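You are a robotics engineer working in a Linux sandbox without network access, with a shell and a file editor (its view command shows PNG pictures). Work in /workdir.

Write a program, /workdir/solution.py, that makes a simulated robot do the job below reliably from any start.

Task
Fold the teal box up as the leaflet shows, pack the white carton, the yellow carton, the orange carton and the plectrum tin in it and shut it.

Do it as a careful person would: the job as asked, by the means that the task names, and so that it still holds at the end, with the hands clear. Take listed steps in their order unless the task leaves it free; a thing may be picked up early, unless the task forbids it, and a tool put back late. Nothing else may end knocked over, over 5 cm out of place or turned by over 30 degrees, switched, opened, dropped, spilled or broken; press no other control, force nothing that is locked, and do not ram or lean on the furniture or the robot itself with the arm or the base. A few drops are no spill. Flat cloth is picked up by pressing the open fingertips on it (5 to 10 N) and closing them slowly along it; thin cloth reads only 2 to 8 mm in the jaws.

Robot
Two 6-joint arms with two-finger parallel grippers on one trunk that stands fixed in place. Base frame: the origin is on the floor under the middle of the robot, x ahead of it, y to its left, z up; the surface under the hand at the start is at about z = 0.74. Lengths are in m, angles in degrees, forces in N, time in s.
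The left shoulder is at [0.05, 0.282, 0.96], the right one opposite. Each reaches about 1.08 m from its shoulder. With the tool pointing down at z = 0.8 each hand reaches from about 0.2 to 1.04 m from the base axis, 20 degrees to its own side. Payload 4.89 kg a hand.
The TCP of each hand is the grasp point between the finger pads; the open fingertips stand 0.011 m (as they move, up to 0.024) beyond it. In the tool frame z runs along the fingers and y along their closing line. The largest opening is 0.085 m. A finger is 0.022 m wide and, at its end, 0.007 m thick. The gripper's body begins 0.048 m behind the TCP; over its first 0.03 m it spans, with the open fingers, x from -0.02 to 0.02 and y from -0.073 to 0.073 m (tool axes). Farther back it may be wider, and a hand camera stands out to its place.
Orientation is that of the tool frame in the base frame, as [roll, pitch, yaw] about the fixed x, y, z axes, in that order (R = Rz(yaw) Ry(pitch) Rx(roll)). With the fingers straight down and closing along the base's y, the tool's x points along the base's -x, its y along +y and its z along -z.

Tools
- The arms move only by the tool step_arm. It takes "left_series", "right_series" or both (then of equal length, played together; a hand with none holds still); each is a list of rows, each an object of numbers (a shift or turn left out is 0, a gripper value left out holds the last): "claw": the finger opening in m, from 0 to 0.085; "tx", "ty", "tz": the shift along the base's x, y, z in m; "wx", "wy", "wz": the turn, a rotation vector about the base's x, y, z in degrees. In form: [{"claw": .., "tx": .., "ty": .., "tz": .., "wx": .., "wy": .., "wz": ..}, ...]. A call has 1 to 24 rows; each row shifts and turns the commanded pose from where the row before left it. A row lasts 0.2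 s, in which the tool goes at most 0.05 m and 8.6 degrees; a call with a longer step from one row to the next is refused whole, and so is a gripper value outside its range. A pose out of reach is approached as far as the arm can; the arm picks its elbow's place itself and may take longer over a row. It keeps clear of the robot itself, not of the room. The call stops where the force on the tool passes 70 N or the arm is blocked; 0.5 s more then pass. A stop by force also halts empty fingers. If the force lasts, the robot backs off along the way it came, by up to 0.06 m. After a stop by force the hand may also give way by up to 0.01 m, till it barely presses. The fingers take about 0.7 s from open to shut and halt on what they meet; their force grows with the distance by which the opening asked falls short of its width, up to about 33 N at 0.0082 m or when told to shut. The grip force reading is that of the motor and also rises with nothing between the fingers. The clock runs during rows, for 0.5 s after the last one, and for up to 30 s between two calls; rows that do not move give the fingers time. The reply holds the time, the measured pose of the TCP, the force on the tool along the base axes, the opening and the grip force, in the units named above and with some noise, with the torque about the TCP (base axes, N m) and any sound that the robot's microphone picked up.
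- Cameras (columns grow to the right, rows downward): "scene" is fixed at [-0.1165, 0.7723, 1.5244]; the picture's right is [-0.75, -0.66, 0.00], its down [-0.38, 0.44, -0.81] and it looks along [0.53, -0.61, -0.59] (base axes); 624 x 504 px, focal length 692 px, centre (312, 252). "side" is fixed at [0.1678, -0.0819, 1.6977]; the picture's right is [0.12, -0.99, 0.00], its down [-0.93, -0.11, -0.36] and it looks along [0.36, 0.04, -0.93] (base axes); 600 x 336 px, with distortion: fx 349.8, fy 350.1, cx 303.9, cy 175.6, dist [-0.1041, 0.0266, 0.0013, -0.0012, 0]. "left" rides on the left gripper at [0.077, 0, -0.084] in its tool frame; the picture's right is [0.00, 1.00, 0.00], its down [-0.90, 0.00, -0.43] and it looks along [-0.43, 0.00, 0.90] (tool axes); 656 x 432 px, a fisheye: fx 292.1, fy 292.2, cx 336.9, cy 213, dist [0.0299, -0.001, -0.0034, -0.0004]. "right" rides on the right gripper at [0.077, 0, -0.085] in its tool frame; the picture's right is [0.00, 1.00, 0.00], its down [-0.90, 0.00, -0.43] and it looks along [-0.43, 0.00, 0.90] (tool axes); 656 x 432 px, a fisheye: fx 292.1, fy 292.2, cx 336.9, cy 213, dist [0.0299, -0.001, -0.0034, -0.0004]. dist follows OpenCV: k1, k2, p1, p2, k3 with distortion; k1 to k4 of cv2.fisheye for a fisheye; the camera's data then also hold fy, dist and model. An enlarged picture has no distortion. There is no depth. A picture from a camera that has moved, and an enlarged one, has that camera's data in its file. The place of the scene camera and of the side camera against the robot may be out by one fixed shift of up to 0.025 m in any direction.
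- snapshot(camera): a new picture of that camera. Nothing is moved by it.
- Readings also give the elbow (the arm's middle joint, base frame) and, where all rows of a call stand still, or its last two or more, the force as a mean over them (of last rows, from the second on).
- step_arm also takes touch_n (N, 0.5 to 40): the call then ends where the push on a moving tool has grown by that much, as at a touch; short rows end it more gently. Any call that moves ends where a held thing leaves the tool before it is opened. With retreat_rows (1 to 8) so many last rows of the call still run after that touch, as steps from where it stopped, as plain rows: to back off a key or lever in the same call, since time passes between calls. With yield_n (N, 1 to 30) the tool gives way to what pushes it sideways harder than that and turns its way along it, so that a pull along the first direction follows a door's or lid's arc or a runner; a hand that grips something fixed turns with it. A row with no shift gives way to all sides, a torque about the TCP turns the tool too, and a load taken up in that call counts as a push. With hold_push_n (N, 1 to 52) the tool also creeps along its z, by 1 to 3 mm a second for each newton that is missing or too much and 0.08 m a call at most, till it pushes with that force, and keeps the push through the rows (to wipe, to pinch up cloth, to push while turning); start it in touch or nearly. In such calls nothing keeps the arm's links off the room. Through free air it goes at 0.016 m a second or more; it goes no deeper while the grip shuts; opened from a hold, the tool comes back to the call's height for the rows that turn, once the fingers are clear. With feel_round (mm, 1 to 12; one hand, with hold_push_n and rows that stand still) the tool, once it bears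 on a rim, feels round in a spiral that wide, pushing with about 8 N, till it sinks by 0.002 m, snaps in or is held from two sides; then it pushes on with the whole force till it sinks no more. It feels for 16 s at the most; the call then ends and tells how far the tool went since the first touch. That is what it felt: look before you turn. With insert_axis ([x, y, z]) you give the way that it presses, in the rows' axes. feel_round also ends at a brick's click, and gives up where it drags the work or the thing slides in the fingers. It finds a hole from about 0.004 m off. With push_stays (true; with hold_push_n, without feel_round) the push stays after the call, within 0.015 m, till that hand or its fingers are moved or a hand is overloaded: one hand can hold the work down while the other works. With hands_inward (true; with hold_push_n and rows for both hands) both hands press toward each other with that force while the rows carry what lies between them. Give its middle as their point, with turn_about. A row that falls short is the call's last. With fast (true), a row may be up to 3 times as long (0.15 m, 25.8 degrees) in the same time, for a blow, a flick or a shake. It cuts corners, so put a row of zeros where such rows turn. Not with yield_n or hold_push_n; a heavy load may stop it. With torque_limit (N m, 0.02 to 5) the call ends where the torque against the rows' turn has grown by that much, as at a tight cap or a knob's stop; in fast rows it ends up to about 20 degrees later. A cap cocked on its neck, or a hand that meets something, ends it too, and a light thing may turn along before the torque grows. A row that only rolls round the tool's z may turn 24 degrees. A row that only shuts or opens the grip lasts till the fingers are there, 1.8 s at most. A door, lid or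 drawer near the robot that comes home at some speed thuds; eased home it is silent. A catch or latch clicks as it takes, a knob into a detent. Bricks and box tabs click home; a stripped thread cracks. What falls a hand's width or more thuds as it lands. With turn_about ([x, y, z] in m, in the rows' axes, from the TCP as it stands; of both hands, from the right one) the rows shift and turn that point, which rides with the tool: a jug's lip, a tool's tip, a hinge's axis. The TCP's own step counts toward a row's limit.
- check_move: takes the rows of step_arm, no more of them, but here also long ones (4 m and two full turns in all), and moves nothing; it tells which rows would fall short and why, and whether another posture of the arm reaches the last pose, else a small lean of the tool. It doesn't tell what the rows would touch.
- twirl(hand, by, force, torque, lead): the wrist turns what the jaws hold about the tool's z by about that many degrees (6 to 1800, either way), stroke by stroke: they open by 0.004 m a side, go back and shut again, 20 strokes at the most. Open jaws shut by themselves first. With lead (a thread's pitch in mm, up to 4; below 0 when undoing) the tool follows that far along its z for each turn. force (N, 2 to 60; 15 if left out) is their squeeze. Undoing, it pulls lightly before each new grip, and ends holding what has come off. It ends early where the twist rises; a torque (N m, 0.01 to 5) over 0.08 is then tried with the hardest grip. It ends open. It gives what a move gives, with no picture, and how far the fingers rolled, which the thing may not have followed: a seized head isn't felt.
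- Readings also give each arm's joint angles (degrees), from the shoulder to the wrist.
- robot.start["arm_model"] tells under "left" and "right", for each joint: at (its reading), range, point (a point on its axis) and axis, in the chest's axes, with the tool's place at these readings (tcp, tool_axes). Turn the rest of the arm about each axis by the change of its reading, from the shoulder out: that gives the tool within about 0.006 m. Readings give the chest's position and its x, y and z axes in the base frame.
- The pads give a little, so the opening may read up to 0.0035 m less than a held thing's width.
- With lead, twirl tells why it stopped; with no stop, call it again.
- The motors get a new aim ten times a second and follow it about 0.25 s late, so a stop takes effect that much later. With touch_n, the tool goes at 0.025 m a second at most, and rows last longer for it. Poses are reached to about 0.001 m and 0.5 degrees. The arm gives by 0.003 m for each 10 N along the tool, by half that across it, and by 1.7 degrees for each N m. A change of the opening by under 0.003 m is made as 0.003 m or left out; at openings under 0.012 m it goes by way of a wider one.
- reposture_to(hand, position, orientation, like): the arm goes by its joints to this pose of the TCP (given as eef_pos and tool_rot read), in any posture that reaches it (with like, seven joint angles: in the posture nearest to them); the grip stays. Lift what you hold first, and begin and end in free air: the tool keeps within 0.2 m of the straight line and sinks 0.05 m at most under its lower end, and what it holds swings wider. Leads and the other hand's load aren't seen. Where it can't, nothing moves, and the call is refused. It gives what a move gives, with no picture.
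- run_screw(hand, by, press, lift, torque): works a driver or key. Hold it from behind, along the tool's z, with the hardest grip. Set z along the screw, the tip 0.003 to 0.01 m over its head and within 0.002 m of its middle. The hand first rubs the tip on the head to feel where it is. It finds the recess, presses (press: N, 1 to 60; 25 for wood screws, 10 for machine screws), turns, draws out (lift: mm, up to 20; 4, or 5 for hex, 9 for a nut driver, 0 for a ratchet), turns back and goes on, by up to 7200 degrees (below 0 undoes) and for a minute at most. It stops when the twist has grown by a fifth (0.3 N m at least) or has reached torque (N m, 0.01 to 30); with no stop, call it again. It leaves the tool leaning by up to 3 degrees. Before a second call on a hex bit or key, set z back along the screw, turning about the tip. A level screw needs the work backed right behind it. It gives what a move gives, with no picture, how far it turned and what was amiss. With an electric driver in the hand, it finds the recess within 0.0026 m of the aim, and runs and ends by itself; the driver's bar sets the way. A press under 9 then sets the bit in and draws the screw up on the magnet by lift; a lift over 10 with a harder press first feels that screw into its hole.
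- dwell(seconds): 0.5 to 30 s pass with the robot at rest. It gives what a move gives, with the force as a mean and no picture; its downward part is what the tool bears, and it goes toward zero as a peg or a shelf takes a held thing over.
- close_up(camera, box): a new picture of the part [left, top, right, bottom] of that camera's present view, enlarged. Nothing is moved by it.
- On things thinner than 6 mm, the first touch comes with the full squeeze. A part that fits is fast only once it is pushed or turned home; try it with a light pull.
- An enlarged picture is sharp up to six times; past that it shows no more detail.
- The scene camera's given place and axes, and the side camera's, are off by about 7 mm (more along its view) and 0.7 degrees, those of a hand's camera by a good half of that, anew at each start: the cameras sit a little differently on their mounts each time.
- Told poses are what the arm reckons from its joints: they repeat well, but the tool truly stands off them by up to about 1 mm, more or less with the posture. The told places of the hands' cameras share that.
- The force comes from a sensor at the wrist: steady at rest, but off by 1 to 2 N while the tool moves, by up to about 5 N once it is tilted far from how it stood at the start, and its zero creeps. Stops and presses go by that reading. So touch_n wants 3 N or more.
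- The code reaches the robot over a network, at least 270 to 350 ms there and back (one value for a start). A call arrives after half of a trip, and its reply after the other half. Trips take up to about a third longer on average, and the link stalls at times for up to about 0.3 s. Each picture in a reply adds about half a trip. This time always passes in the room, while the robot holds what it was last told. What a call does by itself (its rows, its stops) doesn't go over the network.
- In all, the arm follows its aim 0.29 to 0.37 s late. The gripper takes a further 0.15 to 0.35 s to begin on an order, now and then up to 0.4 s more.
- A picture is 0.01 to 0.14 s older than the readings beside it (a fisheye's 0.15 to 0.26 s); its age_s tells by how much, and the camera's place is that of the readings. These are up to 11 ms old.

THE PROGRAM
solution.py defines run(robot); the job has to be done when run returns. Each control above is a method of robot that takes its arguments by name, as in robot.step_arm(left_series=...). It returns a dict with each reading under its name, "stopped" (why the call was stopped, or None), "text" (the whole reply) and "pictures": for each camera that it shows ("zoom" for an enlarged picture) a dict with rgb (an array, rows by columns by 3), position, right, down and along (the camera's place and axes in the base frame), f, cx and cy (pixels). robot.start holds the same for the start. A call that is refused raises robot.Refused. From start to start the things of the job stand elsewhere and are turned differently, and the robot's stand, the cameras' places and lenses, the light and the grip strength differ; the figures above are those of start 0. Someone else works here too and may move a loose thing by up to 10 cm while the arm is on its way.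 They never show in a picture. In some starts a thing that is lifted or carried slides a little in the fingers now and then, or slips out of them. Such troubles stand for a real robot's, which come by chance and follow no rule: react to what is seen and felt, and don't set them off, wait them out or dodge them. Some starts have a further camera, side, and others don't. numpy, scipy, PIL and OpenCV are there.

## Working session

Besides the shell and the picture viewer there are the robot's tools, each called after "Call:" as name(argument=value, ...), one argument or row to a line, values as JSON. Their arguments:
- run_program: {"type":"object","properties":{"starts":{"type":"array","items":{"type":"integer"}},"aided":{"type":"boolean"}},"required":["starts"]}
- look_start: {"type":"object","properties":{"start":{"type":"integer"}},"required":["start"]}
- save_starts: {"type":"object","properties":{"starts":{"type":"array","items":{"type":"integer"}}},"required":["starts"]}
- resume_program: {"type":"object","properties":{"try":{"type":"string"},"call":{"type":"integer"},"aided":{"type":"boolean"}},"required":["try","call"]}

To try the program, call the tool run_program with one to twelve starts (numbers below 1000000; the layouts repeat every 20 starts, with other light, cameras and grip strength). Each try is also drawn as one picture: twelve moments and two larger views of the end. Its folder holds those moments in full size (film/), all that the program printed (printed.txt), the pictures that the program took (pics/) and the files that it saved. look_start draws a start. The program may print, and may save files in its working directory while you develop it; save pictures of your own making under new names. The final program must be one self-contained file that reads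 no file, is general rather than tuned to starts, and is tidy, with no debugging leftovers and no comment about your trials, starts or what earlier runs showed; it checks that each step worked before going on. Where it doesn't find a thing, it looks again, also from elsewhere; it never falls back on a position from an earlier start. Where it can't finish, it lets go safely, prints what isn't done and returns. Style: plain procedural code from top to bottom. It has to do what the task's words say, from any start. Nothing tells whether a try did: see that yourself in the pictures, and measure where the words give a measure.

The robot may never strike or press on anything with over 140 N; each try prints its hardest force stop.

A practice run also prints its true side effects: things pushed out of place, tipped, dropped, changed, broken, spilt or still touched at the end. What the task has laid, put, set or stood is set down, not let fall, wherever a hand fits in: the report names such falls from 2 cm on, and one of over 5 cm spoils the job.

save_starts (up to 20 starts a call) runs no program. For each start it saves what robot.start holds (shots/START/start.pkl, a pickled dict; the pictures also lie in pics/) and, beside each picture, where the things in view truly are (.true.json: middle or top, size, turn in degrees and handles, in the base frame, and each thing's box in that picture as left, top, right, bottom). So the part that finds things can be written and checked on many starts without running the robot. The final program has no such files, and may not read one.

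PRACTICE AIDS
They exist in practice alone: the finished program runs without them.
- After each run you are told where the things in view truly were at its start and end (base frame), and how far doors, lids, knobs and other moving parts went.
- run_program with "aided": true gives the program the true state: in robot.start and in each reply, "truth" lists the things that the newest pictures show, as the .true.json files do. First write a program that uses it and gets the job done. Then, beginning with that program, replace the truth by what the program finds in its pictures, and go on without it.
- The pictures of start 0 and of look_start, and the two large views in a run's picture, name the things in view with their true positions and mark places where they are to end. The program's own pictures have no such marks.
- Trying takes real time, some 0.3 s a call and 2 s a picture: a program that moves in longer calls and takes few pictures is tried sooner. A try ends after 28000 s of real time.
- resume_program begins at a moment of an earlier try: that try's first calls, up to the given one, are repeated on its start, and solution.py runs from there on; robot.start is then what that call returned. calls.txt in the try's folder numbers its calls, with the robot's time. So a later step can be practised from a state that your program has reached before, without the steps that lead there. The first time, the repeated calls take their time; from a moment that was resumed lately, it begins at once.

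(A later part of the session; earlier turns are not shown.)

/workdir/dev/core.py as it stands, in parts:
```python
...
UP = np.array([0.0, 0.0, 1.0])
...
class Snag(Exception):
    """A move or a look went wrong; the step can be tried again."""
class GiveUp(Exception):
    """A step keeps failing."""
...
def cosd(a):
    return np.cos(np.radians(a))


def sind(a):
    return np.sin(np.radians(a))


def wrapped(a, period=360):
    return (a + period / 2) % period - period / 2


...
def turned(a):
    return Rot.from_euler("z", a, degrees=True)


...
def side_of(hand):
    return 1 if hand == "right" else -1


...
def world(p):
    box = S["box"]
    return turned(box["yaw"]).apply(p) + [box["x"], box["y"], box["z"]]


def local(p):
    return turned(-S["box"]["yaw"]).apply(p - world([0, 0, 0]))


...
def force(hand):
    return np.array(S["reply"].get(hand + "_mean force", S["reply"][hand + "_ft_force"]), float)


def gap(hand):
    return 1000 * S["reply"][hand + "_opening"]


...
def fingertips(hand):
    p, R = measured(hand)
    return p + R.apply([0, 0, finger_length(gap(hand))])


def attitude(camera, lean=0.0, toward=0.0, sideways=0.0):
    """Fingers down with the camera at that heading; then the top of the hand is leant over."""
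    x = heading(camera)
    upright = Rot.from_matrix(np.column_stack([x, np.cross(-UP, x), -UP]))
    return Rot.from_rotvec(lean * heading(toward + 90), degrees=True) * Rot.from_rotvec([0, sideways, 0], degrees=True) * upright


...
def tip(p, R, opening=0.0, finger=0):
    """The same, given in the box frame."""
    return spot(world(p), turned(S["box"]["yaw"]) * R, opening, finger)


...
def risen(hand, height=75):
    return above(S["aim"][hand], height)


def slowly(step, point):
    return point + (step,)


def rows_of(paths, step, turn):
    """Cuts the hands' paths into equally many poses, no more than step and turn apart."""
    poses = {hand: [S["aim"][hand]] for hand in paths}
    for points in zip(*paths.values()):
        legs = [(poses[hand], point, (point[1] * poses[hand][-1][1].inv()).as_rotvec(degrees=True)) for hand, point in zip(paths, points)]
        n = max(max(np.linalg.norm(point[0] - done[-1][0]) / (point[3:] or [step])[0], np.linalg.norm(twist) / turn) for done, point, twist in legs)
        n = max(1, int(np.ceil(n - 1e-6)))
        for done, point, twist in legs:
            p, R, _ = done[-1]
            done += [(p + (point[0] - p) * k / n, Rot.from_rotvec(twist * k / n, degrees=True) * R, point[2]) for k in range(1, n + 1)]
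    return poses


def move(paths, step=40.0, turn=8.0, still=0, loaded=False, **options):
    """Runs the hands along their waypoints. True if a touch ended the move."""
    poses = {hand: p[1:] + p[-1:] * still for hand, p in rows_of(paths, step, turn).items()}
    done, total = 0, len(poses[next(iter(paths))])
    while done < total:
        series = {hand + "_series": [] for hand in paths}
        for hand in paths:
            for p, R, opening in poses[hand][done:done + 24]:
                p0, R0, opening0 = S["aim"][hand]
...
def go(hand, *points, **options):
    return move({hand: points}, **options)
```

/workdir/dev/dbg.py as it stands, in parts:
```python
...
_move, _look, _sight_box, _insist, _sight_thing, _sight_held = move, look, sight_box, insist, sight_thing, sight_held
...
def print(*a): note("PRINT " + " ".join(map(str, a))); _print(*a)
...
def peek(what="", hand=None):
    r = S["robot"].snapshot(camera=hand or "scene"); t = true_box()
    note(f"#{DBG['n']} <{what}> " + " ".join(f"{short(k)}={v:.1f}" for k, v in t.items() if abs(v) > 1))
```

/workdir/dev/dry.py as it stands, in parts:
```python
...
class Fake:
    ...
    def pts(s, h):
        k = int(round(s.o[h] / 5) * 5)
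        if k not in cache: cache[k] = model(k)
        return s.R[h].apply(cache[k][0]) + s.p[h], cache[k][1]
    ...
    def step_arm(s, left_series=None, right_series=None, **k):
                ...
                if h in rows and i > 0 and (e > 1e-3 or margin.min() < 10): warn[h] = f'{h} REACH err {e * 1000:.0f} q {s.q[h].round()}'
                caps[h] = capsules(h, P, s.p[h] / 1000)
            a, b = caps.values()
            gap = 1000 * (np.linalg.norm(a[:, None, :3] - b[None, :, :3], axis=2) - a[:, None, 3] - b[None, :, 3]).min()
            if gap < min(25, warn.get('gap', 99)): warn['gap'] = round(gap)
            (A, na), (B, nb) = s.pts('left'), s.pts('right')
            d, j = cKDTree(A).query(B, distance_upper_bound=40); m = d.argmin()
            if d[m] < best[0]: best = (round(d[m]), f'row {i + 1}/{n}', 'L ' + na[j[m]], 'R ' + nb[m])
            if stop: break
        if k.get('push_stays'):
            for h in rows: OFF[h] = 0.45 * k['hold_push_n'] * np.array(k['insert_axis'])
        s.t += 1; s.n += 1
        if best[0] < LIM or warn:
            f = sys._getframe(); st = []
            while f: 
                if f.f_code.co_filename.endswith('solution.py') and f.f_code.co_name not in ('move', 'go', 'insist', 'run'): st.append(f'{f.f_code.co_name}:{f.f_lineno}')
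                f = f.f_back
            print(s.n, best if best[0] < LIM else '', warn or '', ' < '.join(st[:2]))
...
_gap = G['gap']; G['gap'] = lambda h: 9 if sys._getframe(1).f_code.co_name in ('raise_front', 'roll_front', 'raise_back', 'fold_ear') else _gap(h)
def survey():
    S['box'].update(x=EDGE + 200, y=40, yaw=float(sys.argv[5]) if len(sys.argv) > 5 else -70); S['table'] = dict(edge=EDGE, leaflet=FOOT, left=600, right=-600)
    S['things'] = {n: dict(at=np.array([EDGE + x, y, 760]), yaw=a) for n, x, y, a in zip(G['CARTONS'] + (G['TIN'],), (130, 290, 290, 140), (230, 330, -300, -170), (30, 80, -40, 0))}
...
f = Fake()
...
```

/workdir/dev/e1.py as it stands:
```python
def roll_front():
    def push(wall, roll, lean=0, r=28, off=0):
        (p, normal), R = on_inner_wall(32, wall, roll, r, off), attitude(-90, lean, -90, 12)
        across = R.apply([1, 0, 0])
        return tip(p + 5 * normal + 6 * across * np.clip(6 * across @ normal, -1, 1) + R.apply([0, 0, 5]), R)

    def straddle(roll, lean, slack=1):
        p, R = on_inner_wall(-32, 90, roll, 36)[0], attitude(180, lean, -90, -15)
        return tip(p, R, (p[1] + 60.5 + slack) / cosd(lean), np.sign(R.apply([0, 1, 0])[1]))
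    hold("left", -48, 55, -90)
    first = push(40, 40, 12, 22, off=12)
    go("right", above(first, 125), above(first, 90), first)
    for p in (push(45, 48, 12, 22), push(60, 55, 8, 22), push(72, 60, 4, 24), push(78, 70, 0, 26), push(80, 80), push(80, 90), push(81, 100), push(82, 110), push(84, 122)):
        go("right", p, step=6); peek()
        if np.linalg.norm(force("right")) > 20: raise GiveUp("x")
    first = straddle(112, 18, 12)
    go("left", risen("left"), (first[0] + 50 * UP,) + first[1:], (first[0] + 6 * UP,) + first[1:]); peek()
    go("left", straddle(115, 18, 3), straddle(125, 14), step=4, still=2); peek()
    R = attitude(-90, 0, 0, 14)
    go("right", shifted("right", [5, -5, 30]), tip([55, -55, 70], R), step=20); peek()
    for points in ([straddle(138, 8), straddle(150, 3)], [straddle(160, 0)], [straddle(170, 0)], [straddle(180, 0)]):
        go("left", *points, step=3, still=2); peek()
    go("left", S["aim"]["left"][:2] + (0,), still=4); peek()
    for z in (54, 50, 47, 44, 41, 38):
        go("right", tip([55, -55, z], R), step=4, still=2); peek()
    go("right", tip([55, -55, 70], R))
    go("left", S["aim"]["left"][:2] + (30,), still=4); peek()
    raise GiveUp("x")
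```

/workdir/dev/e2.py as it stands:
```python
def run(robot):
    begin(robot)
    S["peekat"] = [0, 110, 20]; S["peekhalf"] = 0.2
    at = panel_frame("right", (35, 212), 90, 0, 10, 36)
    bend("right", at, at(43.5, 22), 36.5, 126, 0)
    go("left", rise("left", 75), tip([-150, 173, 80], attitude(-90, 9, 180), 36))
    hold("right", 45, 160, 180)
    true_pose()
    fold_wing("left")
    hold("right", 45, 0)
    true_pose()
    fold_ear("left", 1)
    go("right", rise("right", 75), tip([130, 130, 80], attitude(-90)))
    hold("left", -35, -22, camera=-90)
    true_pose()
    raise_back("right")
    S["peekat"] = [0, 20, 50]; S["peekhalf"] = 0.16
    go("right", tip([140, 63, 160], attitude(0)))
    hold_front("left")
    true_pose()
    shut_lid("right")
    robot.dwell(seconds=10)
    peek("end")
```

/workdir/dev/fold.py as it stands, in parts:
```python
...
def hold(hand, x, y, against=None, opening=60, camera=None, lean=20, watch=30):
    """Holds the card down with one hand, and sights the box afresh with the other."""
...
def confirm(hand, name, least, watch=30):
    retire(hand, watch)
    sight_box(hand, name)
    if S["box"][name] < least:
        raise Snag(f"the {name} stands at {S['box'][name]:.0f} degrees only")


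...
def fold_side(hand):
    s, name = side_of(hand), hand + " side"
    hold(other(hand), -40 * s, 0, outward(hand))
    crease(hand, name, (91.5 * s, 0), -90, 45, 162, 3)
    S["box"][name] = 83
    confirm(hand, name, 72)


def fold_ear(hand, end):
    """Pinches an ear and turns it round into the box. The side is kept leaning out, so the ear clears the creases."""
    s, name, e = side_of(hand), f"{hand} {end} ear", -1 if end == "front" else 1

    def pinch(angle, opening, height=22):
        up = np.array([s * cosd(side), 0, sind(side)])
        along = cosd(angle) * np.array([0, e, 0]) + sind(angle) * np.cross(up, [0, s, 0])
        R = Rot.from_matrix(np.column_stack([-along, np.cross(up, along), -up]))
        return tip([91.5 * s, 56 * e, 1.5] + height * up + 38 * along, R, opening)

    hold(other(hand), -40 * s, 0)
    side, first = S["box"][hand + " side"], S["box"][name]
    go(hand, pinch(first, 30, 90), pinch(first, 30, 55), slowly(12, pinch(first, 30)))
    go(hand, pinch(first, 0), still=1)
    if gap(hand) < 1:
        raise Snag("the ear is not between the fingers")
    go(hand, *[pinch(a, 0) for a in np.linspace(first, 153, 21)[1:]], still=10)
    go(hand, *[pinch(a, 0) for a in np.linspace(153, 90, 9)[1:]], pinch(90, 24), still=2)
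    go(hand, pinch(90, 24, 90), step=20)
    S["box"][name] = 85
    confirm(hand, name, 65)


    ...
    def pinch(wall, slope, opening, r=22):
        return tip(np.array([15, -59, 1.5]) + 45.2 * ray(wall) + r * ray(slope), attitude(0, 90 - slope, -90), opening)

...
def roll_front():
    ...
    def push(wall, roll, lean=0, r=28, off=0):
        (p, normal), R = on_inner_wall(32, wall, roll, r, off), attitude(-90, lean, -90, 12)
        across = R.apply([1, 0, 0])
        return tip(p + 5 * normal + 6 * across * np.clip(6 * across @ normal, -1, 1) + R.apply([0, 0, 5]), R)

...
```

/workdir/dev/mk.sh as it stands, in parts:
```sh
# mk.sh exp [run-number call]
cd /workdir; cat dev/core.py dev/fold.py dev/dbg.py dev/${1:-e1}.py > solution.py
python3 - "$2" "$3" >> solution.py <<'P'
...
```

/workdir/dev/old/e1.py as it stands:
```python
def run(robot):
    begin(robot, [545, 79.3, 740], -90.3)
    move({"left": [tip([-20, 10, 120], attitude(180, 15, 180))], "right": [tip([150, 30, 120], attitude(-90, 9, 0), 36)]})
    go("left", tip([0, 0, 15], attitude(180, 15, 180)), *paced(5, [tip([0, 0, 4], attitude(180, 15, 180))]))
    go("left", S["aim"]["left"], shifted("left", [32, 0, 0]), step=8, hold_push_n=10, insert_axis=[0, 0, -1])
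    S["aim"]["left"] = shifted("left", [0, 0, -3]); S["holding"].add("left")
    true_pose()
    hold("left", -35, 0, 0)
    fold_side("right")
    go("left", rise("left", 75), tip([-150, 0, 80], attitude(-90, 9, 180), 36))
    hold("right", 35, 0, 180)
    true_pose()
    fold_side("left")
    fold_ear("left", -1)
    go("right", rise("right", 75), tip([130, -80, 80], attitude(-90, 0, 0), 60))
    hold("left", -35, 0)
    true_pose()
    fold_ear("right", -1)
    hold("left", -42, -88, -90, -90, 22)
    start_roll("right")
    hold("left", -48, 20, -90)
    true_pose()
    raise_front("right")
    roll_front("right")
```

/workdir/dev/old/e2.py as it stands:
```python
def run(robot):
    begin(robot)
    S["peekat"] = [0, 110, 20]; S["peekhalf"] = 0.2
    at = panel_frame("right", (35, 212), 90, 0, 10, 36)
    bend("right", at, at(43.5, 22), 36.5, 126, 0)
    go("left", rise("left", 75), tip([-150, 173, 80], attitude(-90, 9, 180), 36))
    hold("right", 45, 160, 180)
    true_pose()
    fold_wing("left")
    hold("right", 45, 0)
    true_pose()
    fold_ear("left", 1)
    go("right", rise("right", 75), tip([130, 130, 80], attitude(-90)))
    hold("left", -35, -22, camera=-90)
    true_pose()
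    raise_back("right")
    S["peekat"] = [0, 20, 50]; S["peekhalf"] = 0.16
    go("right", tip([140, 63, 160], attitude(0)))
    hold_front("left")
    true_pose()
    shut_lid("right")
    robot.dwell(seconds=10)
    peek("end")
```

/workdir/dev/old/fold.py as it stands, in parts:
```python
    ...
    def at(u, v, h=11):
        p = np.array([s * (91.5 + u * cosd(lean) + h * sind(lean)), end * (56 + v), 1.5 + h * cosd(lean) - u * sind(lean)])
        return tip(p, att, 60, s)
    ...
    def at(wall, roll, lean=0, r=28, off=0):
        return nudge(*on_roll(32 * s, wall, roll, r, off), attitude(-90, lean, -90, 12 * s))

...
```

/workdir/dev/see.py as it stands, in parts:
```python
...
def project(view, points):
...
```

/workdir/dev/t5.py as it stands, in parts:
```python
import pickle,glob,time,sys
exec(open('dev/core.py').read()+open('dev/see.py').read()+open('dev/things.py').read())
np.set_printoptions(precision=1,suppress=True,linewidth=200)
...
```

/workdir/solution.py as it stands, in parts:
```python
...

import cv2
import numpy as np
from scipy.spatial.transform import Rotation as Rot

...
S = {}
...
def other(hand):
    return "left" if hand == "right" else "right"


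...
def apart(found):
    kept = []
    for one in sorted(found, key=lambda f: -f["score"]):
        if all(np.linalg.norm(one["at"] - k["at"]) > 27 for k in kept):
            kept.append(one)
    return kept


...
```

```bash
cd /workdir && python3 - <<'EOF'
s=open('dev/fold.py').read()
s=s.replace('''    hold(other(hand), -40 * s, 0)
    side, first''','''    hold(other(hand), -38 * s, 0, opening=0)
    side, first''')
open('dev/fold.py','w').write(s)
s=open('dev/dry.py').read()
s=s.replace("""            if stop: break
""","""            who = [f.name for f in __import__('traceback').extract_stack() if f.filename.endswith('solution.py')]
            if set(who) & {'press_on', 'retire', 'stand_aside', 'put_down', 'pick_up', 'let_go', 'close_ranks'} and 'table' in S:
                F = G['panel_frames'](S['box']); Q = {k: FILL[k] @ F[k][0].T + F[k][1] for k in F if (FILL[k] @ F[k][0].T + F[k][1])[:, 2].max() > 750}
                for h in rows:
                    P, names = s.pts(h); low = np.flatnonzero(P[:, 2] < 900)
                    for k2, q in Q.items():
                        if len(low):
                            d = cKDTree(q).query(P[low], distance_upper_bound=12)[0]
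                            if d.min() < min(8, warn.get(k2, (99,))[0]): warn[k2] = (round(d.min()), h[0], names[low[d.argmin()]])
            if stop: break
""")
s=s.replace("def survey():","""import cv2
FILL = {k: np.array([(x, y, 0) for x in np.arange(-138, 138, 2.) for y in np.arange(-160, 252, 2.) if cv2.pointPolygonTest(np.float32(p[3]), (x, y), False) >= 0]) for k, p in G['PANELS'].items()}
def survey():""")
open('dev/dry.py','w').write(s)
EOF
python3 dev/mk.py final;  python3 dev/dry.py 5 290 810 0 -100; python3 dev/mk.py aided from=040_start20:2 stop="raise the front"
```

```text
040_start20 call 35 t 61.9 ['35 62.3 s snapshot']Traceback (most recent call last):
  File "/workdir/dev/dry.py", line 130, in <module>
    g['run'](f); print('calls', f.n, 'time', round(f.t))
    ~~~~~~~~^^^
  File "/workdir/solution.py", line 1039, in run
    prepare()
    ~~~~~~~^^
  File "/workdir/solution.py", line 997, in prepare
    insist(f"move the {name} aside", move_aside, name)
    ~~~~~~^^^^^^^^^^^^^^^^^^^^^^^^^^^^^^^^^^^^^^^^^^^^
  File "/workdir/solution.py", line 984, in insist
    return step(*arguments)
  File "/workdir/solution.py", line 889, in move_aside
    stand_aside(other(hand))
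    ~~~~~~~~~~~^^^^^^^^^^^^^
  File "/workdir/solution.py", line 498, in stand_aside
    go(hand, risen(hand), spot(world([0, 0, 0]) + [-20, -270 * side_of(hand), 190], attitude(180), 36))
    ~~^^^^^^^^^^^^^^^^^^^^^^^^^^^^^^^^^^^^^^^^^^^^^^^^^^^^^^^^^^^^^^^^^^^^^^^^^^^^^^^^^^^^^^^^^^^^^^^^^
  File "/workdir/solution.py", line 173, in go
    return move({hand: points}, **options)
  File "/workdir/solution.py", line 151, in move
    S["reply"] = S["robot"].step_arm(**series, **options)
                 ~~~~~~~~~~~~~~~~~~~^^^^^^^^^^^^^^^^^^^^^
  File "/workdir/dev/dry.py", line 98, in step_arm
    F = G['panel_frames'](S['box']); Q = {k: FILL[k] @ F[k][0].T + F[k][1] for k in F if (FILL[k] @ F[k][0].T + F[k][1])[:, 2].max() > 750}
                                                                                          ~~~~^^^
KeyError: None
```

Call:
resume_program(
  try="040_start20",
  call=35,
  aided=true,
)

```text
start 20: the program crashed; ended at 215 s after 68 calls; force stops 0; side effects: po box is still touched; picture: runs/047_start20/film.png
truly, at the start (base frame, m): teal box middle [0.498, 0.055, 0.742], turned -99.0 degrees; white carton middle [0.418, 0.225, 0.75], turned 33.0 degrees; teal box inside top [0.5, 0.055, 0.743], turned -99.0 degrees; yellow carton middle [0.521, 0.242, 0.75], turned -2.0 degrees; orange carton middle [0.574, -0.253, 0.75], turned 80.0 degrees; plectrum tin middle [0.453, -0.338, 0.748], turned 120.0 degrees; teal box left lid wing middle [0.673, 0.132, 0.742], turned to 0.0 degrees (shut 90.0, open 0.0); teal box left back ear middle [0.596, 0.155, 0.742], turned to 0.0 degrees (shut 90.0, open 0.0); teal box left side middle [0.516, 0.168, 0.742], turned to -0.0 degrees (shut 90.0, open 0.0); teal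 box right back ear middle [0.56, -0.07, 0.742], turned to 0.0 degrees (shut 90.0, open 0.0); teal box right lid wing middle [0.641, -0.072, 0.742], turned to 0.0 degrees (shut 90.0, open 0.0); teal box lid middle [0.654, 0.03, 0.742], turned to 0.0 degrees (shut 90.0, open 0.0); teal box back wall middle [0.579, 0.043, 0.742], turned to 0.0 degrees (shut 90.0, open 0.0); teal box left front ear middle [0.433, 0.181, 0.742], turned to -0.0 degrees (shut 90.0, open 0.0); teal box lid flap middle [0.726, 0.019, 0.741], turned to 0.0 degrees (shut 90.0, open 0.0); teal box right side middle [0.48, -0.057, 0.742], turned to -0.0 degrees (shut 90.0, open 0.0)
truly, at the end (base frame, m): teal box middle [0.52, 0.001, 0.741], turned -90.0 degrees; white carton middle [0.378, 0.25, 0.75], turned 0.0 degrees; teal box inside top [0.521, 0.001, 0.743], turned -90.0 degrees; yellow carton middle [0.521, 0.242, 0.75], turned -2.0 degrees; orange carton middle [0.574, -0.253, 0.75], turned 80.0 degrees; plectrum tin middle [0.453, -0.338, 0.748], turned 120.0 degrees; teal box left side middle [0.519, 0.095, 0.764], turned to 83.8 degrees (shut 90.0, open 0.0); teal box left front ear middle [0.462, 0.067, 0.767], turned to 86.4 degrees (shut 90.0, open 0.0); teal box left back ear middle [0.6, 0.101, 0.763], turned to -13.8 degrees (shut 90.0, open 0.0); teal box right front ear middle [0.438, -0.103, 0.763], turned to -22.3 degrees (shut 90.0, open 0.0); teal box back wall middle [0.601, 0.001, 0.741], turned to 0.0 degrees (shut 90.0, open 0.0); teal box front wall middle [0.438, 0.001, 0.742], turned to 0.0 degrees (shut 90.0, open 0.0); teal box wall top middle [0.412, 0.001, 0.742], turned to -0.0 degrees (shut 90.0, open 0.0); teal box right side middle [0.52, -0.092, 0.764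], turned to 86.0 degrees (shut 90.0, open 0.0); teal box inner wall middle [0.387, 0.001, 0.742], turned to -0.0 degrees (shut 90.0, open 0.0); teal box lid middle [0.678, 0.002, 0.742], turned to -0.0 degrees (shut 90.0, open 0.0)
truly, parts that move: teal box left lid wing turns from 90 (shut) to 0 (open) degrees: 0 at the start, 0 to 0 on the way, 0 at the end; teal box left back ear turns from 90 (shut) to 0 (open) degrees: 0 at the start, -33.4 to 0 on the way, -13.8 at the end; teal box left side turns from 90 (shut) to 0 (open) degrees: -0 at the start, -0 to 148.1 on the way, 83.8 at the end; teal box right back ear turns from 90 (shut) to 0 (open) degrees: 0 at the start, -50.6 to 0.1 on the way, -22.3 at the end; teal box right lid wing turns from 90 (shut) to 0 (open) degrees: 0 at the start, 0 to 0 on the way, 0 at the end; teal box lid turns from 90 (shut) to 0 (open) degrees: 0 at the start, 0 to 0 on the way, -0 at the end; teal box back wall turns from 90 (shut) to 0 (open) degrees: 0 at the start, 0 to 0 on the way, 0 at the end; teal box left front ear turns from 90 (shut) to 0 (open) degrees: -0 at the start, -33.4 to 152 on the way, 86.4 at the end
Trying again to fold the right front ear: out of reach
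Trying again to fold the right front ear: out of reach
Trying again to fold the right front ear: out of reach
Trying again to fold the right front ear: out of reach
The job is not done: could not fold the right front ear
Traceback (most recent call last):
  File "solution.py", line 1138, in run
    _run(Spy(robot))
    ~~~~^^^^^^^^^^^^
  File "solution.py", line 1047, in run
    stand_back()
    ~~~~~~~~~~^^
  File "solution.py", line 975, in stand_back
    stand_aside(hand)
    ~~~~~~~~~~~^^^^^^
  File "solution.py", line 498, in stand_aside
    go(hand, risen(hand), spot(world([0, 0, 0]) + [-20, -270 * side_of(hand), 190], attitude(180), 36))
    ~~^^^^^^^^^^^^^^^^^^^^^^^^^^^^^^^^^^^^^^^^^^^^^^^^^^^^^^^^^^^^^^^^^^^^^^^^^^^^^^^^^^^^^^^^^^^^^^^^^
  File "solution.py", line 173, in go
    return move({hand: points}, **options)
  File "solution.py", line 1083, in dmove
    try: return _move(paths, **k)
                ~~~~~^^^^^^^^^^^^
  File "solution.py", line 164, in move
    raise Snag(stop)
<run_path>.Snag: out of reach
```

```bash
cd /workdir && grep "BOX\|==\|bend\|settle<" runs/047_start20/log.txt | cut -c1-175 | sed 's/ t=[0-9.]*//'
```

```text
== 3 fold the right side
#37 settle<hold r [114.2   1.4   3.1] err [0.2 1.4 6.8] F [ 2.6 -1.6 18. ] o 79.6 
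#38 settle<hold r [114.2   1.4   3.1] err [0.2 1.4 6.8] F [ 2.7 -1.5 18.3] o 79.6 
#39 settle<hold r [111.5   0.1   2.9] err [-2.4  0.3  6.9] F [-6.5 -3.7 16.2] o 78.8 
#41 settle<hold r [114.6   0.1   5.2] err [ 0.7  0.1 -0. ] F [-0.1  0.  -0.3] o 76.7 
#43 BOX settle<hold [508.    3.7 -88. ] moved [-12.    3.7   2. ] err [-0.  -1.3  0. ] 
#45 settle<hold r [113.6   1.2   3.3] err [-0.4  1.2  7.3] F [ 1.5 -2.  18.4] o 78.8 
#46 settle<hold r [113.6   0.8   3.3] err [-0.4  0.8  7.3] F [-0.4 -1.5 18.4] o 78.8 
#47 settle<hold r [112.6  -1.1   3.2] err [-1.3 -0.9  6.9] F [-4.  -6.3 18.9] o 79.6 
#49 settle<hold r [113.6  -0.1   4.9] err [-0.4 -0.1 -0.2] F [ 0.3 -0.   0.6] o 76.3 
#51 BOX settle<hold [518.2  -0.6 -89.6] moved [-1.8 -0.6  0.4] err [ 0.2 -1.6 -0.6] 
#55 BOX hold<fold_side [518.4  -0.3 -89.6] moved [ 0.2  0.3 -0.1] err [ 0.4 -1.3 -0.6] 
#62 bend<crease r [44.8  1.2 19.8] err [1.2 1.2 3.6] F [ 5.5 -2.3 13. ] o 37.4 | hold [-5.6 -1.1 28.4] 
#63 bend<crease r [109.9   1.3  77.6] err [ 0.3  1.4 -0.6] F [-0.1 -0.1  0. ] o 36.4 | hold [-5.4 -1.3 29. ] 
#65 BOX confirm<fold_side [518.6   0.1 -89.7] moved [ 0.2  0.4 -0.1] err [0.6 0.1 0.3] RS=86 RBE=-22
== 4 fold the left side
#70 BOX hold<fold_side [519.1   0.9 -89.7] moved [0.5 0.8 0. ] err [1.1 0.9 0.3] RS=86 RFE=-22 RBE=-22
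#78 bend<crease l [-46.1   0.8  21.4] err [-2.3  0.8  5.3] F [-5.4 -0.7 12.8] o 37.4 | hold [ 4.6 -1.  31. ] 
#79 bend<crease l [-110.7   -0.2   77.2] err [-0.9 -0.1 -1. ] F [ 0.   0.  -0.9] o 36.4 | hold [ 4.7 -0.7 31.3] 
#81 BOX confirm<fold_side [519.5   0.8 -89.6] moved [ 0.4 -0.1  0.1] err [ 1.5 -0.2 -0.6] LS=84 LBE=-14 RS=86 RFE=-22 RBE=-22
== 5 fold the left front ear
#86 BOX hold<fold_ear [519.4   0.6 -89.6] moved [-0.2 -0.2 -0. ] err [ 0.4 -0.4 -0.6] LS=84 LBE=-14 RS=86 RFE=-22 RBE=-22
#94 BOX confirm<fold_ear [520.4   1.2 -90.1] moved [ 1.   0.6 -0.4] err [ 0.4  0.2 -0.1] LS=84 LFE=86 LBE=-14 RS=86 RFE=-22 RBE=-22
== 6 fold the right front ear
#98 BOX hold<fold_ear [519.7   1.2 -90.1] moved [-0.7  0.   0. ] err [-0.3  0.2 -0.1] LS=84 LFE=86 LBE=-14 RS=86 RFE=-22 RBE=-22
```

```bash
cd /workdir && sed -i 's/-90, 45, 162, 3)/-90, 45, 149, 3)/' dev/fold.py && python3 - <<'EOF'
s=open('dev/core.py').read()
a=s.index('def rows_of('); b=s.index('def move(')
s=s[:a]+'''def wrist_angle(hand, R):
    """Heading of a hand's camera, counted within the range through which the wrist can turn."""
    x, middle = R.apply([1, 0, 0]), 180 + 30 * side_of(hand)
    return middle + wrapped(np.degrees(np.arctan2(x[1], x[0])) - middle)


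def rows_of(paths, step, turn):
    """Cuts the hands' paths into equally many poses, no more than step and turn apart."""
    poses = {hand: [S["aim"][hand]] for hand in paths}
    for points in zip(*paths.values()):
        legs, n = [], 1
        for hand, point in zip(paths, points):
            p, R, _ = poses[hand][-1]
            swing = wrist_angle(hand, point[1]) - wrist_angle(hand, R)
            tilt = (turned(-swing) * point[1] * R.inv()).as_rotvec(degrees=True)
            legs.append((hand, p, R, point, swing, tilt))
            n = max(n, np.linalg.norm(point[0] - p) / (point[3:] or [step])[0], np.linalg.norm(tilt + swing * UP) / turn)
        for k in np.linspace(0, 1, 1 + int(np.ceil(n - 1e-6)))[1:]:
            for hand, p, R, point, swing, tilt in legs:
                poses[hand].append((p + k * (point[0] - p), turned(k * swing) * Rot.from_rotvec(k * tilt, degrees=True) * R, point[2]))
    return poses


'''+s[b:]
open('dev/core.py','w').write(s)
s=open('dev/e1.py').read()
s=s.replace('''6 * across * np.clip(6 * across @ normal, -1, 1)''','''6 * across''')
s=s.replace('''(push(45, 48, 12, 22), push(60, 55, 8, 22), push(72, 60, 4, 24), push(78, 70, 0, 26), push(80, 80), push(80, 90), push(81, 100), push(82, 110), push(84, 122))''',
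'''(push(45, 48, 12, 22), push(60, 52, 4, 22), push(70, 60, -8, 20), push(75, 72, -16, 19), push(78, 84, -20, 18), push(80, 96, -22, 18), push(83, 106, -24, 19), push(88, 118, -26, 21))''')
open('dev/e1.py','w').write(s)
s=open('dev/dry.py').read()
s=s.replace("for k in F if (FILL","for k in FILL if (FILL"); open('dev/dry.py','w').write(s)
EOF
python3 dev/mk.py final; cat dev/e1.py | sed 's/; peek()//; s/if np.linalg.norm(force.*//; s/^    raise GiveUp.*//' >> solution.py;  python3 dev/dry.py 12 290 810 0 -100; python3 dev/mk.py aided from=044_start20:8 exp=e1
```

```text
109  {'inner': (0, 'l', 'link-1')} retire:504 < lock_front:727
173  {'left side': (7, 'l', 'link1')} press_on:515 < hold:526
174  {'left side': (7, 'l', 'link1')} press_on:516 < hold:526
192  {'left side': (2, 'l', 'link1')} put_down:865 < pack:917
193  {'left side': (2, 'l', 'link1')} let_go:878 < put_down:868
194  {'left side': (6, 'l', 'finger1')} let_go:879 < put_down:868
219  {'right side': (8, 'r', 'link-1')} put_down:865 < pack:917
220  {'right side': (4, 'r', 'link-1')} let_go:878 < put_down:868
226  {'right side': (7, 'r', 'finger1')} close_ranks:927 < fill:1036
239  {'right back ear': (2, 'r', 'link-1'), 'right front ear': (6, 'r', 'link1')} put_down:865 < pack:917
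240  {'right front ear': (3, 'r', 'link1'), 'right back ear': (1, 'r', 'link-1')} let_go:878 < put_down:868
241  {'right front ear': (5, 'r', 'link1'), 'right back ear': (4, 'r', 'link-1')} let_go:879 < put_down:868
244  {'left front ear': (2, 'l', 'finger1')} press_on:515 < shut_lid:790
245  {'left front ear': (2, 'l', 'finger1')} press_on:516 < shut_lid:790
251 (9, 'row 8/8', 'L link-1', 'R smallbox')  shut_lid:799
252 (9, 'row 1/10', 'L link-1', 'R smallbox')  shut_lid:800
253 (9, 'row 5/9', 'L link-1', 'R smallbox')  shut_lid:801
254 (9, 'row 1/7', 'L link-1', 'R smallbox')  stand_aside:508 < shut_lid:802
The box is folded, packed and shut.
calls 258 time 661
044_start20 call 125 t 275.5 ['125 275.8 s snapshot']
```

Call:
resume_program(
  try="044_start20",
  call=125,
  aided=true,
)

```text
start 20: the program ran to its end; ended at 305 s after 20 calls; force stops 0; side effects: none; picture: runs/048_start20/film.png
truly, at the start (base frame, m): teal box middle [0.498, 0.055, 0.742], turned -99.0 degrees; white carton middle [0.418, 0.225, 0.75], turned 33.0 degrees; teal box inside top [0.5, 0.055, 0.743], turned -99.0 degrees; yellow carton middle [0.521, 0.242, 0.75], turned -2.0 degrees; orange carton middle [0.574, -0.253, 0.75], turned 80.0 degrees; plectrum tin middle [0.453, -0.338, 0.748], turned 120.0 degrees; teal box left lid wing middle [0.673, 0.132, 0.742], turned to 0.0 degrees (shut 90.0, open 0.0); teal box left back ear middle [0.596, 0.155, 0.742], turned to 0.0 degrees (shut 90.0, open 0.0); teal box left side middle [0.516, 0.168, 0.742], turned to -0.0 degrees (shut 90.0, open 0.0); teal box right back ear middle [0.56, -0.07, 0.742], turned to 0.0 degrees (shut 90.0, open 0.0); teal box right lid wing middle [0.641, -0.072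, 0.742], turned to 0.0 degrees (shut 90.0, open 0.0); teal box lid middle [0.654, 0.03, 0.742], turned to 0.0 degrees (shut 90.0, open 0.0); teal box back wall middle [0.579, 0.043, 0.742], turned to 0.0 degrees (shut 90.0, open 0.0); teal box left front ear middle [0.433, 0.181, 0.742], turned to -0.0 degrees (shut 90.0, open 0.0); teal box lid flap middle [0.726, 0.019, 0.741], turned to 0.0 degrees (shut 90.0, open 0.0); teal box right side middle [0.48, -0.057, 0.742], turned to -0.0 degrees (shut 90.0, open 0.0)
truly, at the end (base frame, m): teal box middle [0.519, -0.005, 0.742], turned -90.0 degrees; white carton middle [0.378, 0.25, 0.75], turned 0.0 degrees; teal box inside top [0.521, -0.005, 0.743], turned -90.0 degrees; yellow carton middle [0.521, 0.242, 0.75], turned -2.0 degrees; orange carton middle [0.574, -0.253, 0.75], turned 80.0 degrees; plectrum tin middle [0.453, -0.338, 0.748], turned 120.0 degrees; teal box right side middle [0.519, -0.1, 0.764], turned to 81.5 degrees (shut 90.0, open 0.0); teal box left side middle [0.52, 0.09, 0.764], turned to 79.8 degrees (shut 90.0, open 0.0); teal box right back ear middle [0.6, -0.101, 0.764], turned to -0.5 degrees (shut 90.0, open 0.0); teal box right front ear middle [0.462, -0.072, 0.768], turned to 86.9 degrees (shut 90.0, open 0.0); teal box left front ear middle [0.462, 0.062, 0.769], turned to 86.4 degrees (shut 90.0, open 0.0); teal box left back ear middle [0.601, 0.09, 0.764], turned to -0.5 degrees (shut 90.0, open 0.0); teal box inner wall middle [0.431, -0.005, 0.804], turned to 26.1 degrees (shut 90.0, open 0.0); teal box right lid wing middle [0.68, -0.11, 0.742], turned to 0.0 degrees (shut 90.0, open 0.0); teal box left lid wing middle [0.681, 0.097, 0.742], turned to 0.0 degrees (shut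 90.0, open 0.0); teal box wall top middle [0.43, -0.005, 0.779], turned to 20.0 degrees (shut 90.0, open 0.0)
truly, parts that move: teal box left lid wing turns from 90 (shut) to 0 (open) degrees: 0 at the start, 0 to 0 on the way, 0 at the end; teal box left back ear turns from 90 (shut) to 0 (open) degrees: 0 at the start, -0.5 to 0 on the way, -0.5 at the end; teal box left side turns from 90 (shut) to 0 (open) degrees: -0 at the start, -0 to 79.8 on the way, 79.8 at the end; teal box right back ear turns from 90 (shut) to 0 (open) degrees: 0 at the start, -0.5 to 0 on the way, -0.5 at the end; teal box right lid wing turns from 90 (shut) to 0 (open) degrees: 0 at the start, 0 to 0 on the way, 0 at the end; teal box lid turns from 90 (shut) to 0 (open) degrees: 0 at the start, 0 to 0.1 on the way, 0.1 at the end; teal box back wall turns from 90 (shut) to 0 (open) degrees: 0 at the start, 0 to 0 on the way, -0 at the end; teal box left front ear turns from 90 (shut) to 0 (open) degrees: -0 at the start, -0 to 100.5 on the way, 86.4 at the end
The job is not done: x
```

```bash
cd /workdir && cut -c1-175 runs/048_start20/log.txt | sed 's/roll_front<insist//; s/ t=[0-9.]*//' | tail -n +7
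```

```text
#131  r [ 30.7 -86.   63.8] err [-0.2 -0.6 -1.1] F [-0.8 -1.7  0.6] o 0.0 | hold [ 1.8  1.7 29.9] 
#132 <> x=519.0 y=-6.0 yaw=-90.0 inner=26.7 ledge=22.4 LS=77.1 RFE=86.9 front=63.1 LFE=86.3
#133  r [ 30.1 -73.3  65.9] err [-0.8 -1.2 -0.1] F [-1.7 -2.7  2.8] o 0.0 | hold [ 1.8  1.4 29.8] 
#134 <> x=519.0 y=-6.0 yaw=-90.0 inner=31.5 ledge=27.4 RFE=86.9 LS=77.1 front=72.2 RS=81.6 LFE=86.3
#135  r [ 30.1 -62.8  64.6] err [-0.9  0.1  0.4] F [-1.1 -2.8  4.6] o 0.0 | hold [ 1.7  1.6 30.2] 
#136 <> x=519.0 y=-6.0 yaw=-90.0 inner=37.2 ledge=33.3 RFE=87.2 LS=77.1 front=78.3 RS=81.6 LFE=86.4
#137  r [ 30.  -56.5  62.3] err [-0.9  0.7  1.6] F [-0.2 -1.4  7.3] o 0.0 | hold [ 1.6  1.5 29.8] 
#138 <> x=519.0 y=-6.0 yaw=-90.0 inner=42.2 ledge=36.6 RFE=88.2 LS=77.5 front=83.0 RS=81.5 LFE=90.1
#139  r [ 30.2 -51.   59.3] err [-0.7  1.4  2.7] F [-0.2 -0.5  9.5] o 0.0 | hold [ 1.6  1.7 29.8] 
#140 <> x=519.0 y=-6.0 yaw=-90.0 inner=47.2 ledge=39.1 RFE=90.7 front=87.6 LS=79.3 RS=81.5 LFE=96.9
#141  r [ 30.  -48.5  59.1] err [-0.9 -1.   6.6] F [ -0.  -10.3  24. ] o 0.0 | hold [ 2.1  5.4 29.8] 
#142 <> x=519.0 y=-6.0 yaw=-90.0 inner=41.0 ledge=41.2 RFE=94.7 front=90.3 LS=79.8 RS=81.5 LFE=100.5
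PRINT The job is not done: x
#143 stand_aside<stand_back r [268.7 -17.2 188.2] err [-1.5  0.4 -1.8] F [0.1 0.3 0.6] o 36.0 | hold [ 1.6  1.2 30.2] 
#145 stand_aside<stand_back l [-270.2  -22.8  189.2] err [-0.4 -0.4 -0.8] F [ 0.2 -0.2 -0.5] o 36.0 
```

```bash
cd /workdir && cat >> dev/dbg.py <<'EOF'
def zoom(hand, p, half):
    v = _look(hand); c = project(v, world(p)[None])[0]
    S["robot"].close_up(camera=hand, box=[int(max(0, c[0] - half)), int(max(0, c[1] - half * .66)), int(min(655, c[0] + half)), int(min(431, c[1] + half * .66))])
EOF
python3 - <<'EOF'
s=open('/workdir/dev/e1.py').read()
s=s.replace('''        go("right", p, step=6); peek()
        if np.linalg.norm(force("right")) > 20: raise GiveUp("x")
''','''        go("right", p, step=6)
        if np.linalg.norm(force("right")) > 15:
            go("left", risen("left"), tip([-75, 40, 75], attitude(135, 30, 135), 85), tip([-65, 40, 60], attitude(125, 35, 125), 85), still=2); peek()
            zoom("left", [60, -56, 40], 60); zoom("left", [-60, -56, 40], 70)
            go("left", risen("left", 100), tip([-150, -70, 100], attitude(180, 30, 180), 85), tip([-130, -60, 30], attitude(180, 45, 180), 85), still=2); peek()
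            zoom("left", [-90, -56, 40], 70)
            raise GiveUp("x")
''')
open('/workdir/dev/e2.py','w').write(s)
EOF
python3 dev/mk.py aided from=044_start20:8 exp=e2
```

```text
044_start20 call 125 t 275.5 ['125 275.8 s snapshot']
```

Call:
resume_program(
  try="044_start20",
  call=125,
  aided=true,
)

```text
start 20: the program ran to its end; ended at 313 s after 23 calls; force stops 0; side effects: none; picture: runs/049_start20/film.png
truly, at the start (base frame, m): teal box middle [0.498, 0.055, 0.742], turned -99.0 degrees; white carton middle [0.418, 0.225, 0.75], turned 33.0 degrees; teal box inside top [0.5, 0.055, 0.743], turned -99.0 degrees; yellow carton middle [0.521, 0.242, 0.75], turned -2.0 degrees; orange carton middle [0.574, -0.253, 0.75], turned 80.0 degrees; plectrum tin middle [0.453, -0.338, 0.748], turned 120.0 degrees; teal box left lid wing middle [0.673, 0.132, 0.742], turned to 0.0 degrees (shut 90.0, open 0.0); teal box left back ear middle [0.596, 0.155, 0.742], turned to 0.0 degrees (shut 90.0, open 0.0); teal box left side middle [0.516, 0.168, 0.742], turned to -0.0 degrees (shut 90.0, open 0.0); teal box right back ear middle [0.56, -0.07, 0.742], turned to 0.0 degrees (shut 90.0, open 0.0); teal box right lid wing middle [0.641, -0.072, 0.742], turned to 0.0 degrees (shut 90.0, open 0.0); teal box lid middle [0.654, 0.03, 0.742], turned to 0.0 degrees (shut 90.0, open 0.0); teal box back wall middle [0.579, 0.043, 0.742], turned to 0.0 degrees (shut 90.0, open 0.0); teal box left front ear middle [0.433, 0.181, 0.742], turned to -0.0 degrees (shut 90.0, open 0.0); teal box lid flap middle [0.726, 0.019, 0.741], turned to 0.0 degrees (shut 90.0, open 0.0); teal box right side middle [0.48, -0.057, 0.742], turned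 to -0.0 degrees (shut 90.0, open 0.0)
truly, at the end (base frame, m): teal box middle [0.563, -0.005, 0.742], turned -85.0 degrees; white carton middle [0.378, 0.25, 0.75], turned 0.0 degrees; teal box inside top [0.565, -0.004, 0.743], turned -85.0 degrees; yellow carton middle [0.521, 0.242, 0.75], turned -2.0 degrees; orange carton middle [0.574, -0.253, 0.75], turned 80.0 degrees; plectrum tin middle [0.453, -0.338, 0.748], turned 120.0 degrees; teal box left side middle [0.555, 0.09, 0.764], turned to 80.5 degrees (shut 90.0, open 0.0); teal box right side middle [0.571, -0.099, 0.764], turned to 80.8 degrees (shut 90.0, open 0.0); teal box right front ear middle [0.512, -0.076, 0.768], turned to 87.0 degrees (shut 90.0, open 0.0); teal box left front ear middle [0.5, 0.057, 0.768], turned to 86.5 degrees (shut 90.0, open 0.0); teal box left back ear middle [0.636, 0.097, 0.764], turned to -0.5 degrees (shut 90.0, open 0.0); teal box inner wall middle [0.479, -0.012, 0.806], turned to 26.3 degrees (shut 90.0, open 0.0); teal box right back ear middle [0.652, -0.093, 0.764], turned to -0.5 degrees (shut 90.0, open 0.0); teal box wall top middle [0.476, -0.012, 0.781], turned to 20.2 degrees (shut 90.0, open 0.0); teal box front wall middle [0.491, -0.011, 0.76], turned to 52.8 degrees (shut 90.0, open 0.0); teal box left lid wing middle [0.715, 0.112, 0.742], turned to 0.0 degrees (shut 90.0, open 0.0)
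truly, parts that move: teal box left lid wing turns from 90 (shut) to 0 (open) degrees: 0 at the start, 0 to 0 on the way, 0 at the end; teal box left back ear turns from 90 (shut) to 0 (open) degrees: 0 at the start, -0.5 to 0 on the way, -0.5 at the end; teal box left side turns from 90 (shut) to 0 (open) degrees: -0 at the start, -0 to 80.9 on the way, 80.5 at the end; teal box right back ear turns from 90 (shut) to 0 (open) degrees: 0 at the start, -0.5 to 0 on the way, -0.5 at the end; teal box right lid wing turns from 90 (shut) to 0 (open) degrees: 0 at the start, 0 to 0 on the way, 0 at the end; teal box lid turns from 90 (shut) to 0 (open) degrees: 0 at the start, 0 to 0.1 on the way, 0 at the end; teal box back wall turns from 90 (shut) to 0 (open) degrees: 0 at the start, 0 to 0 on the way, -0 at the end; teal box left front ear turns from 90 (shut) to 0 (open) degrees: -0 at the start, -0 to 102.6 on the way, 86.5 at the end
The job is not done: x
```

```bash
cd /workdir && cut -c1-175 runs/049_start20/log.txt | sed 's/roll_front<insist//; s/ t=[0-9.]*//' | tail -n 9; python3 - <<'EOF'
import glob
from PIL import Image
f=sorted(glob.glob('/workdir/runs/049_start20/pics/*zoom.png'))
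ims=[Image.open(x).convert('RGB').point(lambda v:int(255*(v/255)**.6)) for x in f]; print([i.size for i in ims])
W=Image.new('RGB',(1320,880))
for k,i in enumerate(ims): W.paste(i.resize((660,440)),(660*(k%2),440*(k//2)))
W.save('/tmp/m.png')
EOF
```

```text
#134  r [ 29.6 -50.4  59.1] err [-1.3  2.1  2.4] F [-0.3 -1.9 10.3] o 0.0 | hold [ 1.7  1.7 30. ] 
#135  r [ 29.6 -48.6  59.3] err [-1.3 -1.2  6.8] F [  2.3 -12.4  26.1] o 0.0 | hold [ 1.8  4.9 29.6] 
#137  l [-65.3  39.6  59.7] err [-0.3 -0.4 -0.3] F [ 0.9  1.5 -1.1] o 85.0 
#138 <> x=520.0 y=-5.0 yaw=-90.0 inner=44.4 ledge=40.7 RFE=102.4 LS=80.7 front=92.0 RS=81.2 LFE=101.6
#143  l [-130.3  -60.    30.4] err [-0.2 -0.   0.4] F [ 0.7  2.  -0.9] o 85.0 
#144 <> x=520.0 y=-5.0 yaw=-90.0 inner=44.4 ledge=40.5 RFE=102.4 front=92.1 LFE=101.6 LS=80.6 RS=81.0
PRINT The job is not done: x
#147 stand_aside<stand_back l [-270.5  -22.6  189.6] err [-0.7 -0.1 -0.4] F [ 0.5 -0.1 -0.5] o 36.4 
#148 stand_aside<stand_back r [269.  -16.5 193.6] err [-1.1  1.1  3.6] F [-0.3 -0.  -0.4] o 36.0 
[(656, 656), (656, 656), (656, 656)]
```

View /tmp/m.png

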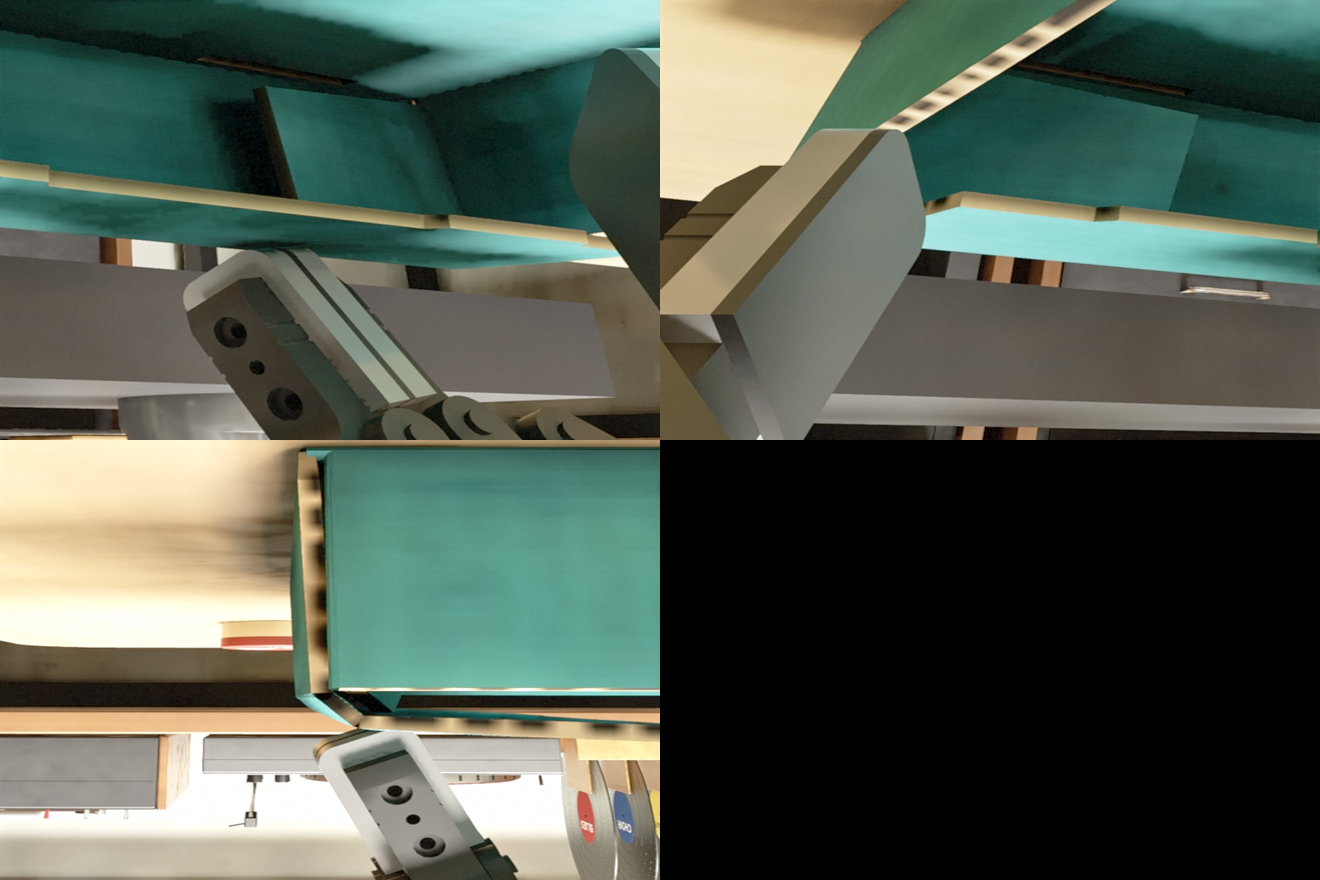

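```bash
cd /workdir && python3 - <<'EOF'
s=open('dev/fold.py').read()
s=s.replace('-90, 45, 149, 3)','-90, 45, 176, 3)')
a=s.index('    def pinch(angle, opening, height=22):'); b=s.index('    S["box"][name] = 85\n    confirm(hand, name, 65)')
s=s[:a]+'''    def pinch(side, angle, opening, height=22):
        up = np.array([s * cosd(side), 0, sind(side)])
        along = cosd(angle) * np.array([0, e, 0]) + sind(angle) * np.cross(up, [0, s, 0])
        R = Rot.from_matrix(np.column_stack([-along, np.cross(up, along), -up]))
        return tip([91.5 * s, 56 * e, 1.5] + height * up + 38 * along, R, opening)

    hold(other(hand), -38 * s, 0, opening=0)
    first = max(0, S["box"][name])
    wide = 30 if first > 10 else 76
    go(hand, pinch(84, first, wide, 90), pinch(84, first, wide, 55), slowly(12, pinch(84, first, wide)))
    go(hand, pinch(84, first, 0), still=1)
    if gap(hand) < 1:
        raise Snag("the ear is not between the fingers")
    go(hand, *[pinch(80, a, 0) for a in np.linspace(first, 153, 21)], still=10)
    go(hand, *[pinch(80, a, 0) for a in np.linspace(153, 90, 9)[1:]], pinch(88, 90, 0), pinch(88, 90, 24), still=2)
    go(hand, pinch(88, 90, 24, 90), step=20)
'''+s[b:]
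open('dev/fold.py','w').write(s)
EOF
cp dev/e1.py dev/e2.py; cat >> dev/e2.py <<'EOF'


def bend(hand, at, length, angle, seconds):
    r = 0.72 * length
    under = [at(length + 7, 50), at(length + 7, 4), at(length - 1, 4), at(0.82 * length, 0.3 * length), at(0.6 * length, 0.5 * length), at(0.3 * length, 0.58 * length)]
    over = [at(r * cosd(a) + 1.5 * sind(a), 1.5 + r * sind(a) - 1.5 * cosd(a)) for a in np.linspace(90, angle, 5)]
    go(hand, *under[int(local(fingertips(hand))[2] < 50):], *over, step=10, still=5 * seconds); peek()
    go(hand, at(-0.3 * length, 0.8 * length), at(0.3 * length, 0.9 * length), at(0.8 * length, length + 10), at(0.8 * length, 75), step=20)
EOF
python3 dev/mk.py aided from=040_start20:2 exp=e2
```

```text
040_start20 call 35 t 61.9 ['35 62.3 s snapshot']
```

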